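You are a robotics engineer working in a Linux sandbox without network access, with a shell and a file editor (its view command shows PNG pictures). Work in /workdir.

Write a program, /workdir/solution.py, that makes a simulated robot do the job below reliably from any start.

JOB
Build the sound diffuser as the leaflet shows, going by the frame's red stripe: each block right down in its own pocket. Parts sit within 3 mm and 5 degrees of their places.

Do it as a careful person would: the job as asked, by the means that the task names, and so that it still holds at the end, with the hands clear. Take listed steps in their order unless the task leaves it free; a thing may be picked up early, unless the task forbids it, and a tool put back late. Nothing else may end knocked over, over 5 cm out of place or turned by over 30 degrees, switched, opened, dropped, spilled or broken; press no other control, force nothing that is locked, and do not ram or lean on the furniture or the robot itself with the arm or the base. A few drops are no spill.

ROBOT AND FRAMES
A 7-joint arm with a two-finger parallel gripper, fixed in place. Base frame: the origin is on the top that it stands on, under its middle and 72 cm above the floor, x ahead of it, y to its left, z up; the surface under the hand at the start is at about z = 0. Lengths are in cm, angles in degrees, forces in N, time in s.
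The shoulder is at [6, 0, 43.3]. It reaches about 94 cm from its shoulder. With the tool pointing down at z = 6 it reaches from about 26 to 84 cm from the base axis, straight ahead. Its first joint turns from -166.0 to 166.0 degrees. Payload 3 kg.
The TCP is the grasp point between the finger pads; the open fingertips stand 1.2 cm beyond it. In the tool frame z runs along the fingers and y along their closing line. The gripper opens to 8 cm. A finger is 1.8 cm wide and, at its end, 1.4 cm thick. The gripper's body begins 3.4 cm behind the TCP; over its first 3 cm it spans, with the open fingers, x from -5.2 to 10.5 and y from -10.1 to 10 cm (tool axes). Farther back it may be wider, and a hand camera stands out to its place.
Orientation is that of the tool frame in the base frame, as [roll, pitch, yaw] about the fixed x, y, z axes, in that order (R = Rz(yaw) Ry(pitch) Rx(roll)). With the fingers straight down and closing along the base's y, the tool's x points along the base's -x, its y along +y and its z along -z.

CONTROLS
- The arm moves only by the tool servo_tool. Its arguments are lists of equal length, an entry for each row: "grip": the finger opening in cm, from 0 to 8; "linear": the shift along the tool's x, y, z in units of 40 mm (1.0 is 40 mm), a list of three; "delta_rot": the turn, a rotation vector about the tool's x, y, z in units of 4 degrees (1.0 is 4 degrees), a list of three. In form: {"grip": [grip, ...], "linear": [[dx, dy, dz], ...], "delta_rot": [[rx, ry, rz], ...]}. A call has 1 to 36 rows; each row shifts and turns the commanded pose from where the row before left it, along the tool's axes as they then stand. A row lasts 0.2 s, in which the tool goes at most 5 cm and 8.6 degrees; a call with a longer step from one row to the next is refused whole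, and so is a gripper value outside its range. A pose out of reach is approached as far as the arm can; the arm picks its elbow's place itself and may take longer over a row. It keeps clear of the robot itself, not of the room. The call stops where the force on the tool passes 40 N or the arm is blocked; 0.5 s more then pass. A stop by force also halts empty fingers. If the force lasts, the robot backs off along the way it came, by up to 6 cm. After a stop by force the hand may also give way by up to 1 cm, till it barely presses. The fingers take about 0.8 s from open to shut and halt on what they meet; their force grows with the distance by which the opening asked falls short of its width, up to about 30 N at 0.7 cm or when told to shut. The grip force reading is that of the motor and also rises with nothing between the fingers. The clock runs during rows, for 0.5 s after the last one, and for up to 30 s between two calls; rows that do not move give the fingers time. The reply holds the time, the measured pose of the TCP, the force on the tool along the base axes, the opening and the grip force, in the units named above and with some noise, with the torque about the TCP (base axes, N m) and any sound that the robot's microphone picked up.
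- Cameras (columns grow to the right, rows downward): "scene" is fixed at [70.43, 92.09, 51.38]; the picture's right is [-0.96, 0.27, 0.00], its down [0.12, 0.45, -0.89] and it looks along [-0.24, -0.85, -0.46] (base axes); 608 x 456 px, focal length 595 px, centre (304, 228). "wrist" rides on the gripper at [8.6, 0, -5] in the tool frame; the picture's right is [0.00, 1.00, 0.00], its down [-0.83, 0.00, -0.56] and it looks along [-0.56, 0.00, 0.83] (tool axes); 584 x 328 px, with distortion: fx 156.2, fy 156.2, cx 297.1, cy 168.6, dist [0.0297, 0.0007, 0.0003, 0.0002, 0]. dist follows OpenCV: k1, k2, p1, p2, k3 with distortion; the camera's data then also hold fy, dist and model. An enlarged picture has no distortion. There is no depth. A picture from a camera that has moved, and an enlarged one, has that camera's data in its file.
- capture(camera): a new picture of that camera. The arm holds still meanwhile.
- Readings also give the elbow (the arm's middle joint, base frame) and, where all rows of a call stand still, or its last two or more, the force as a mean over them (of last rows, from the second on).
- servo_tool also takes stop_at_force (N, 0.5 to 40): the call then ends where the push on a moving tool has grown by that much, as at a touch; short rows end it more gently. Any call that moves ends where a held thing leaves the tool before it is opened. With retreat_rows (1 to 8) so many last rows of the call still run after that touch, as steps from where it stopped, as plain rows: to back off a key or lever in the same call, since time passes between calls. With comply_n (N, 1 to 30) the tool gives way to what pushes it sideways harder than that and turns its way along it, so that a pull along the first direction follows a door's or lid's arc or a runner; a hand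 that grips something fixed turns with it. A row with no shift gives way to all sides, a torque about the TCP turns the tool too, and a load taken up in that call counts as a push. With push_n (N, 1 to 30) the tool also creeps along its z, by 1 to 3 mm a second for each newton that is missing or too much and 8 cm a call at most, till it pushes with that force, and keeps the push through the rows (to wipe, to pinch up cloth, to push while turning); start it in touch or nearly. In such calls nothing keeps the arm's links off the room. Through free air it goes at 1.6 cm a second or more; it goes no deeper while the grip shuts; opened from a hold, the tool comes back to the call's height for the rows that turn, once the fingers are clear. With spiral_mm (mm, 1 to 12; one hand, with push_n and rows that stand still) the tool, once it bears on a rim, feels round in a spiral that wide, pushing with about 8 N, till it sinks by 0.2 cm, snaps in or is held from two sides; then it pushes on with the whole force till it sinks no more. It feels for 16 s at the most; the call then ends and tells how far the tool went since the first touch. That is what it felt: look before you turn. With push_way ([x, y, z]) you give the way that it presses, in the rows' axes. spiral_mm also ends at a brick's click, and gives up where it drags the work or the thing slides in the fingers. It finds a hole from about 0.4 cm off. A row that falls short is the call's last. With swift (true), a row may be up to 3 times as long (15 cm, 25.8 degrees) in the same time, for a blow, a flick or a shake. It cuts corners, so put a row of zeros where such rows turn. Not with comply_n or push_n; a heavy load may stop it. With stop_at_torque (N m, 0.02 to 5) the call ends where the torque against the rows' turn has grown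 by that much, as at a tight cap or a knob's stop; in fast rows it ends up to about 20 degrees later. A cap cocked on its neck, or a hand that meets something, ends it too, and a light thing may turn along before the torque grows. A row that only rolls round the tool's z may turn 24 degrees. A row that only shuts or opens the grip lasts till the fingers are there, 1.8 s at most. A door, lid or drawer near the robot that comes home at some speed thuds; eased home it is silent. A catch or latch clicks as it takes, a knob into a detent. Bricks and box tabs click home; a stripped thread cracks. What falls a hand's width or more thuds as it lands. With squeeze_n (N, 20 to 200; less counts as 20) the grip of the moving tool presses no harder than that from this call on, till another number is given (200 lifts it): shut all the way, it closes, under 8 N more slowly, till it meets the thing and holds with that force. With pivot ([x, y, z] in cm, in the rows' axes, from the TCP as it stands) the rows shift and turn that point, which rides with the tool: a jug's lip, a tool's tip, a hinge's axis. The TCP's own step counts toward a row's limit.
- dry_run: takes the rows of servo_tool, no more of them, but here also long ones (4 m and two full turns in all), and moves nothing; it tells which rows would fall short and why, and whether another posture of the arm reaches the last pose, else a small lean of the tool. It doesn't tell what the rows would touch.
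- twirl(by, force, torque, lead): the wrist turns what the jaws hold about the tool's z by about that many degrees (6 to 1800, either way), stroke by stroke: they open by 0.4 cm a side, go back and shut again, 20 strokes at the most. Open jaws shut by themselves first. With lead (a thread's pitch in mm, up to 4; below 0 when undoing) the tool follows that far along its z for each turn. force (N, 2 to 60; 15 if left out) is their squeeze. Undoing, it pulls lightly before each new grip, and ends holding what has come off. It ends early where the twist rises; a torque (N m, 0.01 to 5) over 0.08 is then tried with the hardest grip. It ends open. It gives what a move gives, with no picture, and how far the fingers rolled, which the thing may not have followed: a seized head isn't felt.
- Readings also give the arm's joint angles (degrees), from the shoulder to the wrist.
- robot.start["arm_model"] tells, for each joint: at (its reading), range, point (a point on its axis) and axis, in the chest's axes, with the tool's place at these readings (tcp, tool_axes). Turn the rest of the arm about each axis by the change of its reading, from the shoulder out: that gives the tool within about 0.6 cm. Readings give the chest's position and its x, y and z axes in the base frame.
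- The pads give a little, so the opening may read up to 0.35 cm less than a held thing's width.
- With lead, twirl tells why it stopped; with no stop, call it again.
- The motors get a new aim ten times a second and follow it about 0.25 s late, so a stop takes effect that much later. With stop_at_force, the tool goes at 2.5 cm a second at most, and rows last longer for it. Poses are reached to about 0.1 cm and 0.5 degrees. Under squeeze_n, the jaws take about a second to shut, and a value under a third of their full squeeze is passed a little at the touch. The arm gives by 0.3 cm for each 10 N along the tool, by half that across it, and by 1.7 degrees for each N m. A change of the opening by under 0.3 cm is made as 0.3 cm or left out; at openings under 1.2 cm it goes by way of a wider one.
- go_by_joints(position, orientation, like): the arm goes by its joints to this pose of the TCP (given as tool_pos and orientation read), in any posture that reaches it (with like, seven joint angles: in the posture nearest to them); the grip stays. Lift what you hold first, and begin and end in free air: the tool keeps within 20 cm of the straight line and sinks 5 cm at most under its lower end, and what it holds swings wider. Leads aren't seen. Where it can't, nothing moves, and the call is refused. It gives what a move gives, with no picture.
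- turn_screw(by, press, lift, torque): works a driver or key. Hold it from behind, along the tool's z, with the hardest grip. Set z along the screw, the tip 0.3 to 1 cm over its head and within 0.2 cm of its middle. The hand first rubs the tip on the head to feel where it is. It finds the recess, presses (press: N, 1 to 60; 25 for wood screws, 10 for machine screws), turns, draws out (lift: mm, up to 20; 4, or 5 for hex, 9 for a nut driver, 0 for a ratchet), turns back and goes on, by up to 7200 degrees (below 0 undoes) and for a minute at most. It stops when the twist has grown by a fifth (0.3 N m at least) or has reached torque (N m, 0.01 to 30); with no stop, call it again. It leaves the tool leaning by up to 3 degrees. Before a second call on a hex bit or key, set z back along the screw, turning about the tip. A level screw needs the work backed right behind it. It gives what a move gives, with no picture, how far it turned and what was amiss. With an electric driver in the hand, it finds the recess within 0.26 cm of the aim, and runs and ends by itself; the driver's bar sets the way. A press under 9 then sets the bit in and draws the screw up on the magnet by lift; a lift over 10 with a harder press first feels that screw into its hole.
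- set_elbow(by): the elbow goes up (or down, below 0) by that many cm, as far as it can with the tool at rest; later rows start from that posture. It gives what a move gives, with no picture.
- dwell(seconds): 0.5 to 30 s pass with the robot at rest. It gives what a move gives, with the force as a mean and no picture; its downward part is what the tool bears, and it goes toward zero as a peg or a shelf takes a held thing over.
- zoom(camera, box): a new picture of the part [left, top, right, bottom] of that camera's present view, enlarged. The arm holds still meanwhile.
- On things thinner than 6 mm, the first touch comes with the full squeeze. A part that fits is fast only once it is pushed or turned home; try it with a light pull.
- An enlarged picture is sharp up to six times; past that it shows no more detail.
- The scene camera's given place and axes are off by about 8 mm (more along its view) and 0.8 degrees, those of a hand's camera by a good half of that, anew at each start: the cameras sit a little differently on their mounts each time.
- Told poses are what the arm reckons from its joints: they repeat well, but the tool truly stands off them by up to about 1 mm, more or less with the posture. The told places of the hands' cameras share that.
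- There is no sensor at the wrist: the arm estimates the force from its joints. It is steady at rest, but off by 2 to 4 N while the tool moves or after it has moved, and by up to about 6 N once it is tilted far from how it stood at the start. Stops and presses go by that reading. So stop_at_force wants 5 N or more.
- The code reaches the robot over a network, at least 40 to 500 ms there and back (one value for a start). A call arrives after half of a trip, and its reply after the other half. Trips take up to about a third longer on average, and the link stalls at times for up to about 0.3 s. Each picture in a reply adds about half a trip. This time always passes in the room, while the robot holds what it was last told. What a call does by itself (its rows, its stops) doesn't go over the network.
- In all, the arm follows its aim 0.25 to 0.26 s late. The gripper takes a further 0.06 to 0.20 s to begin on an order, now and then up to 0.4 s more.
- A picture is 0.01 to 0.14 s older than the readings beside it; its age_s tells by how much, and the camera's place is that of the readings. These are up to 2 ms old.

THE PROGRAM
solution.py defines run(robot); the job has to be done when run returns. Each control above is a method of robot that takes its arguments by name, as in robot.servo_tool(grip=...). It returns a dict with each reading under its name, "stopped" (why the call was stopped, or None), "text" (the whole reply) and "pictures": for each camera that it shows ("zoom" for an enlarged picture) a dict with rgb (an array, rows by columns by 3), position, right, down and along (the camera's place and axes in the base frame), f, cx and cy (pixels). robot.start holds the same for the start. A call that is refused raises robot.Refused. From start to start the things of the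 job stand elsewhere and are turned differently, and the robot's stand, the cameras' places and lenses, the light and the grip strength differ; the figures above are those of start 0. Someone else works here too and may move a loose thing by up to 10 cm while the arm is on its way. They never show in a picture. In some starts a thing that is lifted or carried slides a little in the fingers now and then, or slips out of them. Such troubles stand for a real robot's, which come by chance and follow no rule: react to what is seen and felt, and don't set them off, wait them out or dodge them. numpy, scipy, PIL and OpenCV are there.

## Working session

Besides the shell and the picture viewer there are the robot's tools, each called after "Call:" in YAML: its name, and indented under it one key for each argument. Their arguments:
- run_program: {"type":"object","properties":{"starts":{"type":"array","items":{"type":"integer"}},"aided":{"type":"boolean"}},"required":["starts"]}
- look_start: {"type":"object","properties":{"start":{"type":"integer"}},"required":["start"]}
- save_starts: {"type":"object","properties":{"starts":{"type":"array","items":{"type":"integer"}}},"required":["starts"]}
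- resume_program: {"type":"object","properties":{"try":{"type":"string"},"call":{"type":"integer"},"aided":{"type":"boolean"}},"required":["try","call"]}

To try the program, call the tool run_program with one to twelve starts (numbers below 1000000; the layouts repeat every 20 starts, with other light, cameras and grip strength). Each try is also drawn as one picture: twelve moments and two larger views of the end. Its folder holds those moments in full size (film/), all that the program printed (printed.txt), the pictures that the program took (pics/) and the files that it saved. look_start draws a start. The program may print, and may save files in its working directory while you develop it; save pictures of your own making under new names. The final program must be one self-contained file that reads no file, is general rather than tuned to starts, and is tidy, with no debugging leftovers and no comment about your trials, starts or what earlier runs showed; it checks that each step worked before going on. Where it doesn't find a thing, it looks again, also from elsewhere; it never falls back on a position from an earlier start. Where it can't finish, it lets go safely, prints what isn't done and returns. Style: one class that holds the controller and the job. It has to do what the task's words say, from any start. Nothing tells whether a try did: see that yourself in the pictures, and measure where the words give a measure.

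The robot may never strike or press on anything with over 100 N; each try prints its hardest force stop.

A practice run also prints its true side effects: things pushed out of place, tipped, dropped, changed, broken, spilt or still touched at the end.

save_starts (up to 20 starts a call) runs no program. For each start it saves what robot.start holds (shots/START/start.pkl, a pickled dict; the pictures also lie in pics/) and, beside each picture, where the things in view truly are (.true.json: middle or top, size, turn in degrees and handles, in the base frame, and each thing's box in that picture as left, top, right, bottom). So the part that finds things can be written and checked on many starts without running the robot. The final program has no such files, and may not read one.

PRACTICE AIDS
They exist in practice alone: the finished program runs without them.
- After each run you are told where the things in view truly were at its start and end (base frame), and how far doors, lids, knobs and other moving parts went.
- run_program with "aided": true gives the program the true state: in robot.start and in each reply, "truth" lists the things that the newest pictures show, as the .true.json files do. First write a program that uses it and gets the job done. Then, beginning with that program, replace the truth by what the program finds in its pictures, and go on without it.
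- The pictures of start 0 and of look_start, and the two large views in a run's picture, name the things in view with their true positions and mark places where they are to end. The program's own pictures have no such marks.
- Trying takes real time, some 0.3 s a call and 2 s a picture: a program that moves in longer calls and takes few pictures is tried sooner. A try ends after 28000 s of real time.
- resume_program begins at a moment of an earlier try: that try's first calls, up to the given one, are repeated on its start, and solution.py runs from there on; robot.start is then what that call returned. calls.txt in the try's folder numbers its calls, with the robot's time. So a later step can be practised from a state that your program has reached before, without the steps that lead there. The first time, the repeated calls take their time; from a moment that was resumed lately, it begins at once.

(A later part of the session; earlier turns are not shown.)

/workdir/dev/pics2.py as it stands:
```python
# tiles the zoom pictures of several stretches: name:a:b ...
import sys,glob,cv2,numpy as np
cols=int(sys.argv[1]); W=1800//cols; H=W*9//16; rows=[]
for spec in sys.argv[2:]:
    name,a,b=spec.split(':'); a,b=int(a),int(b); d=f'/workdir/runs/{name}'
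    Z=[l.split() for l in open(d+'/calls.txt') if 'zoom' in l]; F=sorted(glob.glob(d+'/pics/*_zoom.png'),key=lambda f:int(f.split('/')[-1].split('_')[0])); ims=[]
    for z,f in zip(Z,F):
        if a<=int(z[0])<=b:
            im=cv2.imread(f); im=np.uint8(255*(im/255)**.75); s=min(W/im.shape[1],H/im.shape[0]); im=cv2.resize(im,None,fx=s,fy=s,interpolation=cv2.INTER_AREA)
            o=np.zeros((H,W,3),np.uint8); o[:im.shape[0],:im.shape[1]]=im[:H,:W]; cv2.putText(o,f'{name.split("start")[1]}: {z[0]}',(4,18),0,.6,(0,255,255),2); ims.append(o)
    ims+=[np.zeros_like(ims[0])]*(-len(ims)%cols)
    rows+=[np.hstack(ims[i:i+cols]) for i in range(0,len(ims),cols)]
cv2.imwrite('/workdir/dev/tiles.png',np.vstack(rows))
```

View /workdir/dev/ends33.png

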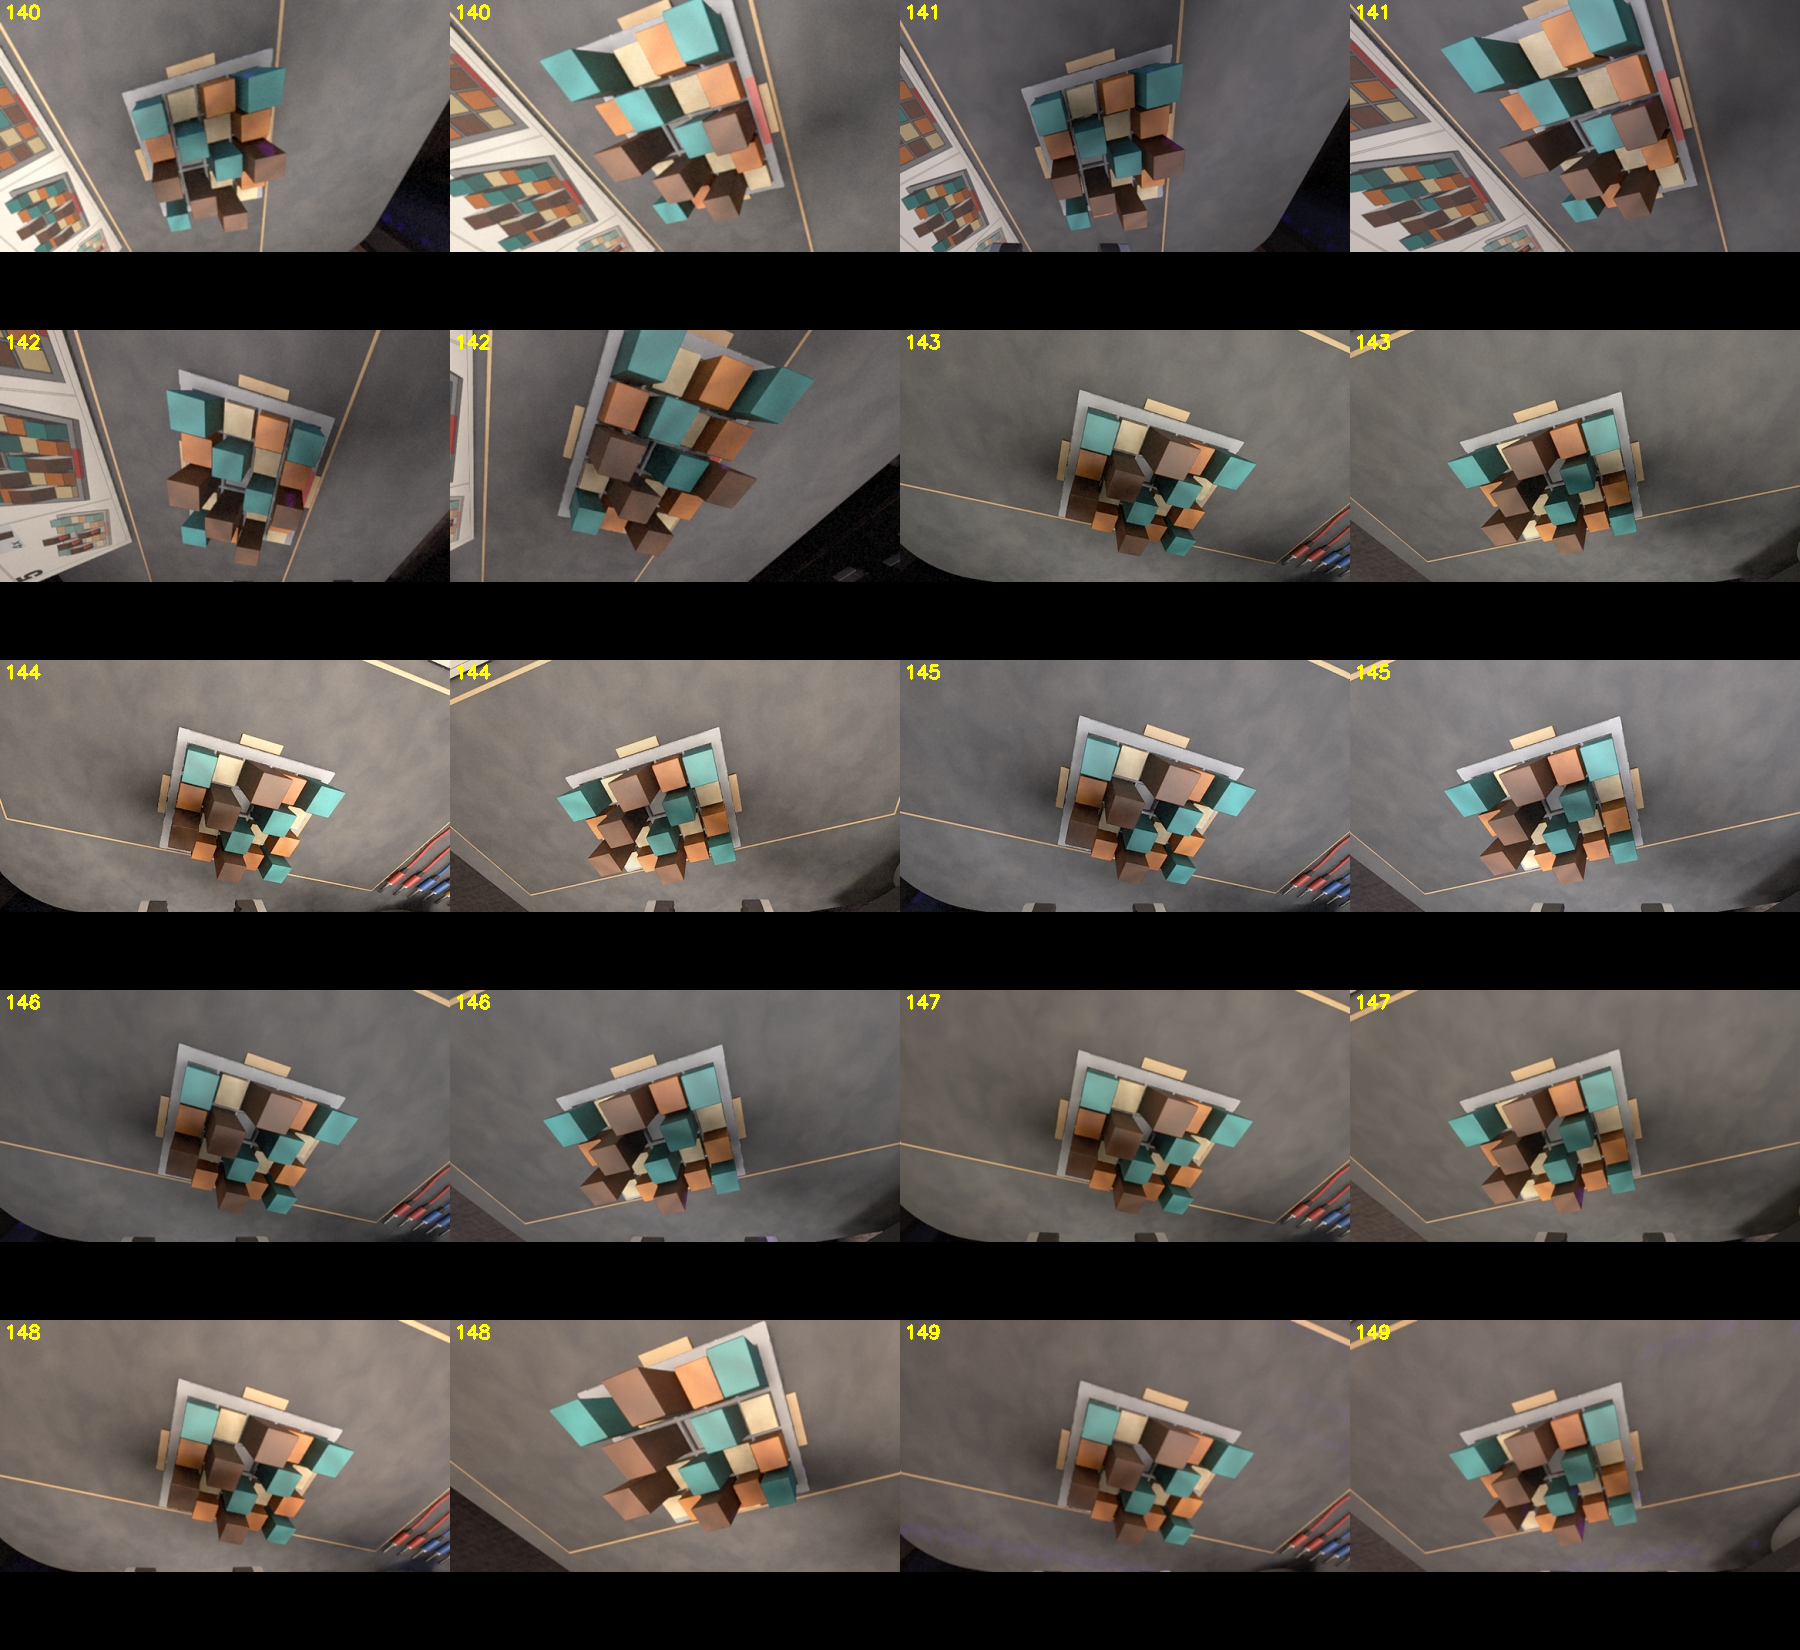

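View /workdir/dev/tiles.png

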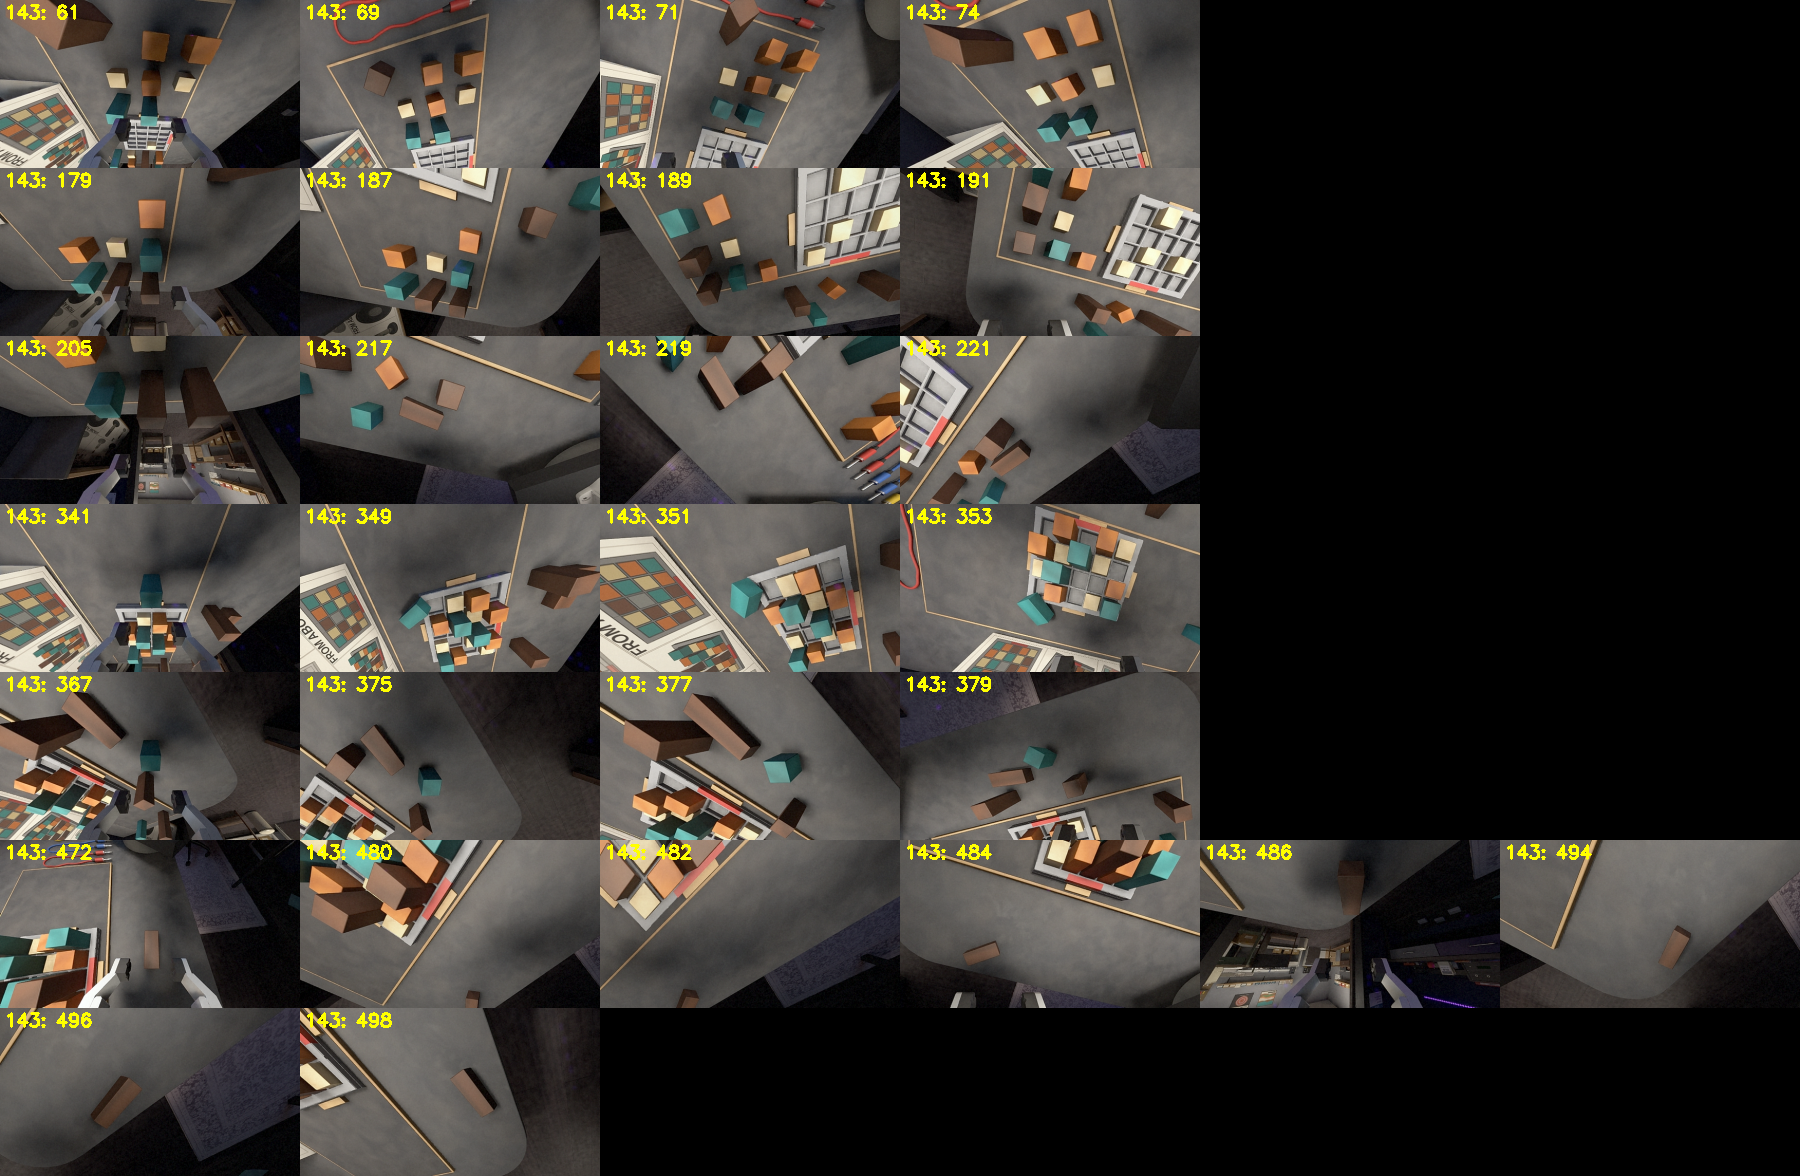

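```bash
cd /workdir/dev; python pics2.py 5 033_start144:375:390 033_start145:107:120 033_start145:223:236 033_start145:405:419 033_start145:420:432 033_start145:458:472 033_start147:44:58 033_start147:187:200 033_start147:279:293; cp tiles.png tiles_a.png; python pics2.py 5 033_start146:115:128 033_start146:154:168 033_start146:169:181 033_start146:339:353 033_start146:431:444 033_start148:146:161 033_start148:384:397 033_start149:70:82 033_start149:159:174 033_start149:215:229 033_start149:419:432; cp tiles.png tiles_b.png; sed -n 40,60p ../runs/033_start147/calls.txt; echo; sed -n 68,84p ../runs/033_start149/calls.txt
```

```text
40 95.0 s zoom
41 101.8 s servo_tool
42 102.1 s zoom
43 105.3 s servo_tool
44 105.6 s zoom
45 108.8 s servo_tool
46 109.2 s zoom
47 115.3 s servo_tool
48 115.7 s zoom
49 117.4 s servo_tool
50 121.7 s servo_tool
51 122.7 s servo_tool
52 124.5 s servo_tool
53 128.2 s servo_tool
54 128.5 s zoom
55 132.3 s servo_tool
56 132.6 s zoom
57 137.9 s servo_tool
58 138.3 s zoom
59 145.5 s servo_tool
60 145.8 s zoom

68 153.0 s servo_tool
69 153.1 s zoom
70 158.7 s servo_tool
71 158.8 s zoom
72 159.9 s servo_tool
73 163.9 s servo_tool
74 165.1 s servo_tool
75 166.2 s servo_tool
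76 167.8 s servo_tool
77 171.4 s servo_tool
78 171.4 s zoom
79 174.9 s servo_tool
80 174.9 s zoom
81 179.2 s servo_tool
82 179.2 s zoom
83 186.2 s servo_tool
84 186.2 s zoom
```

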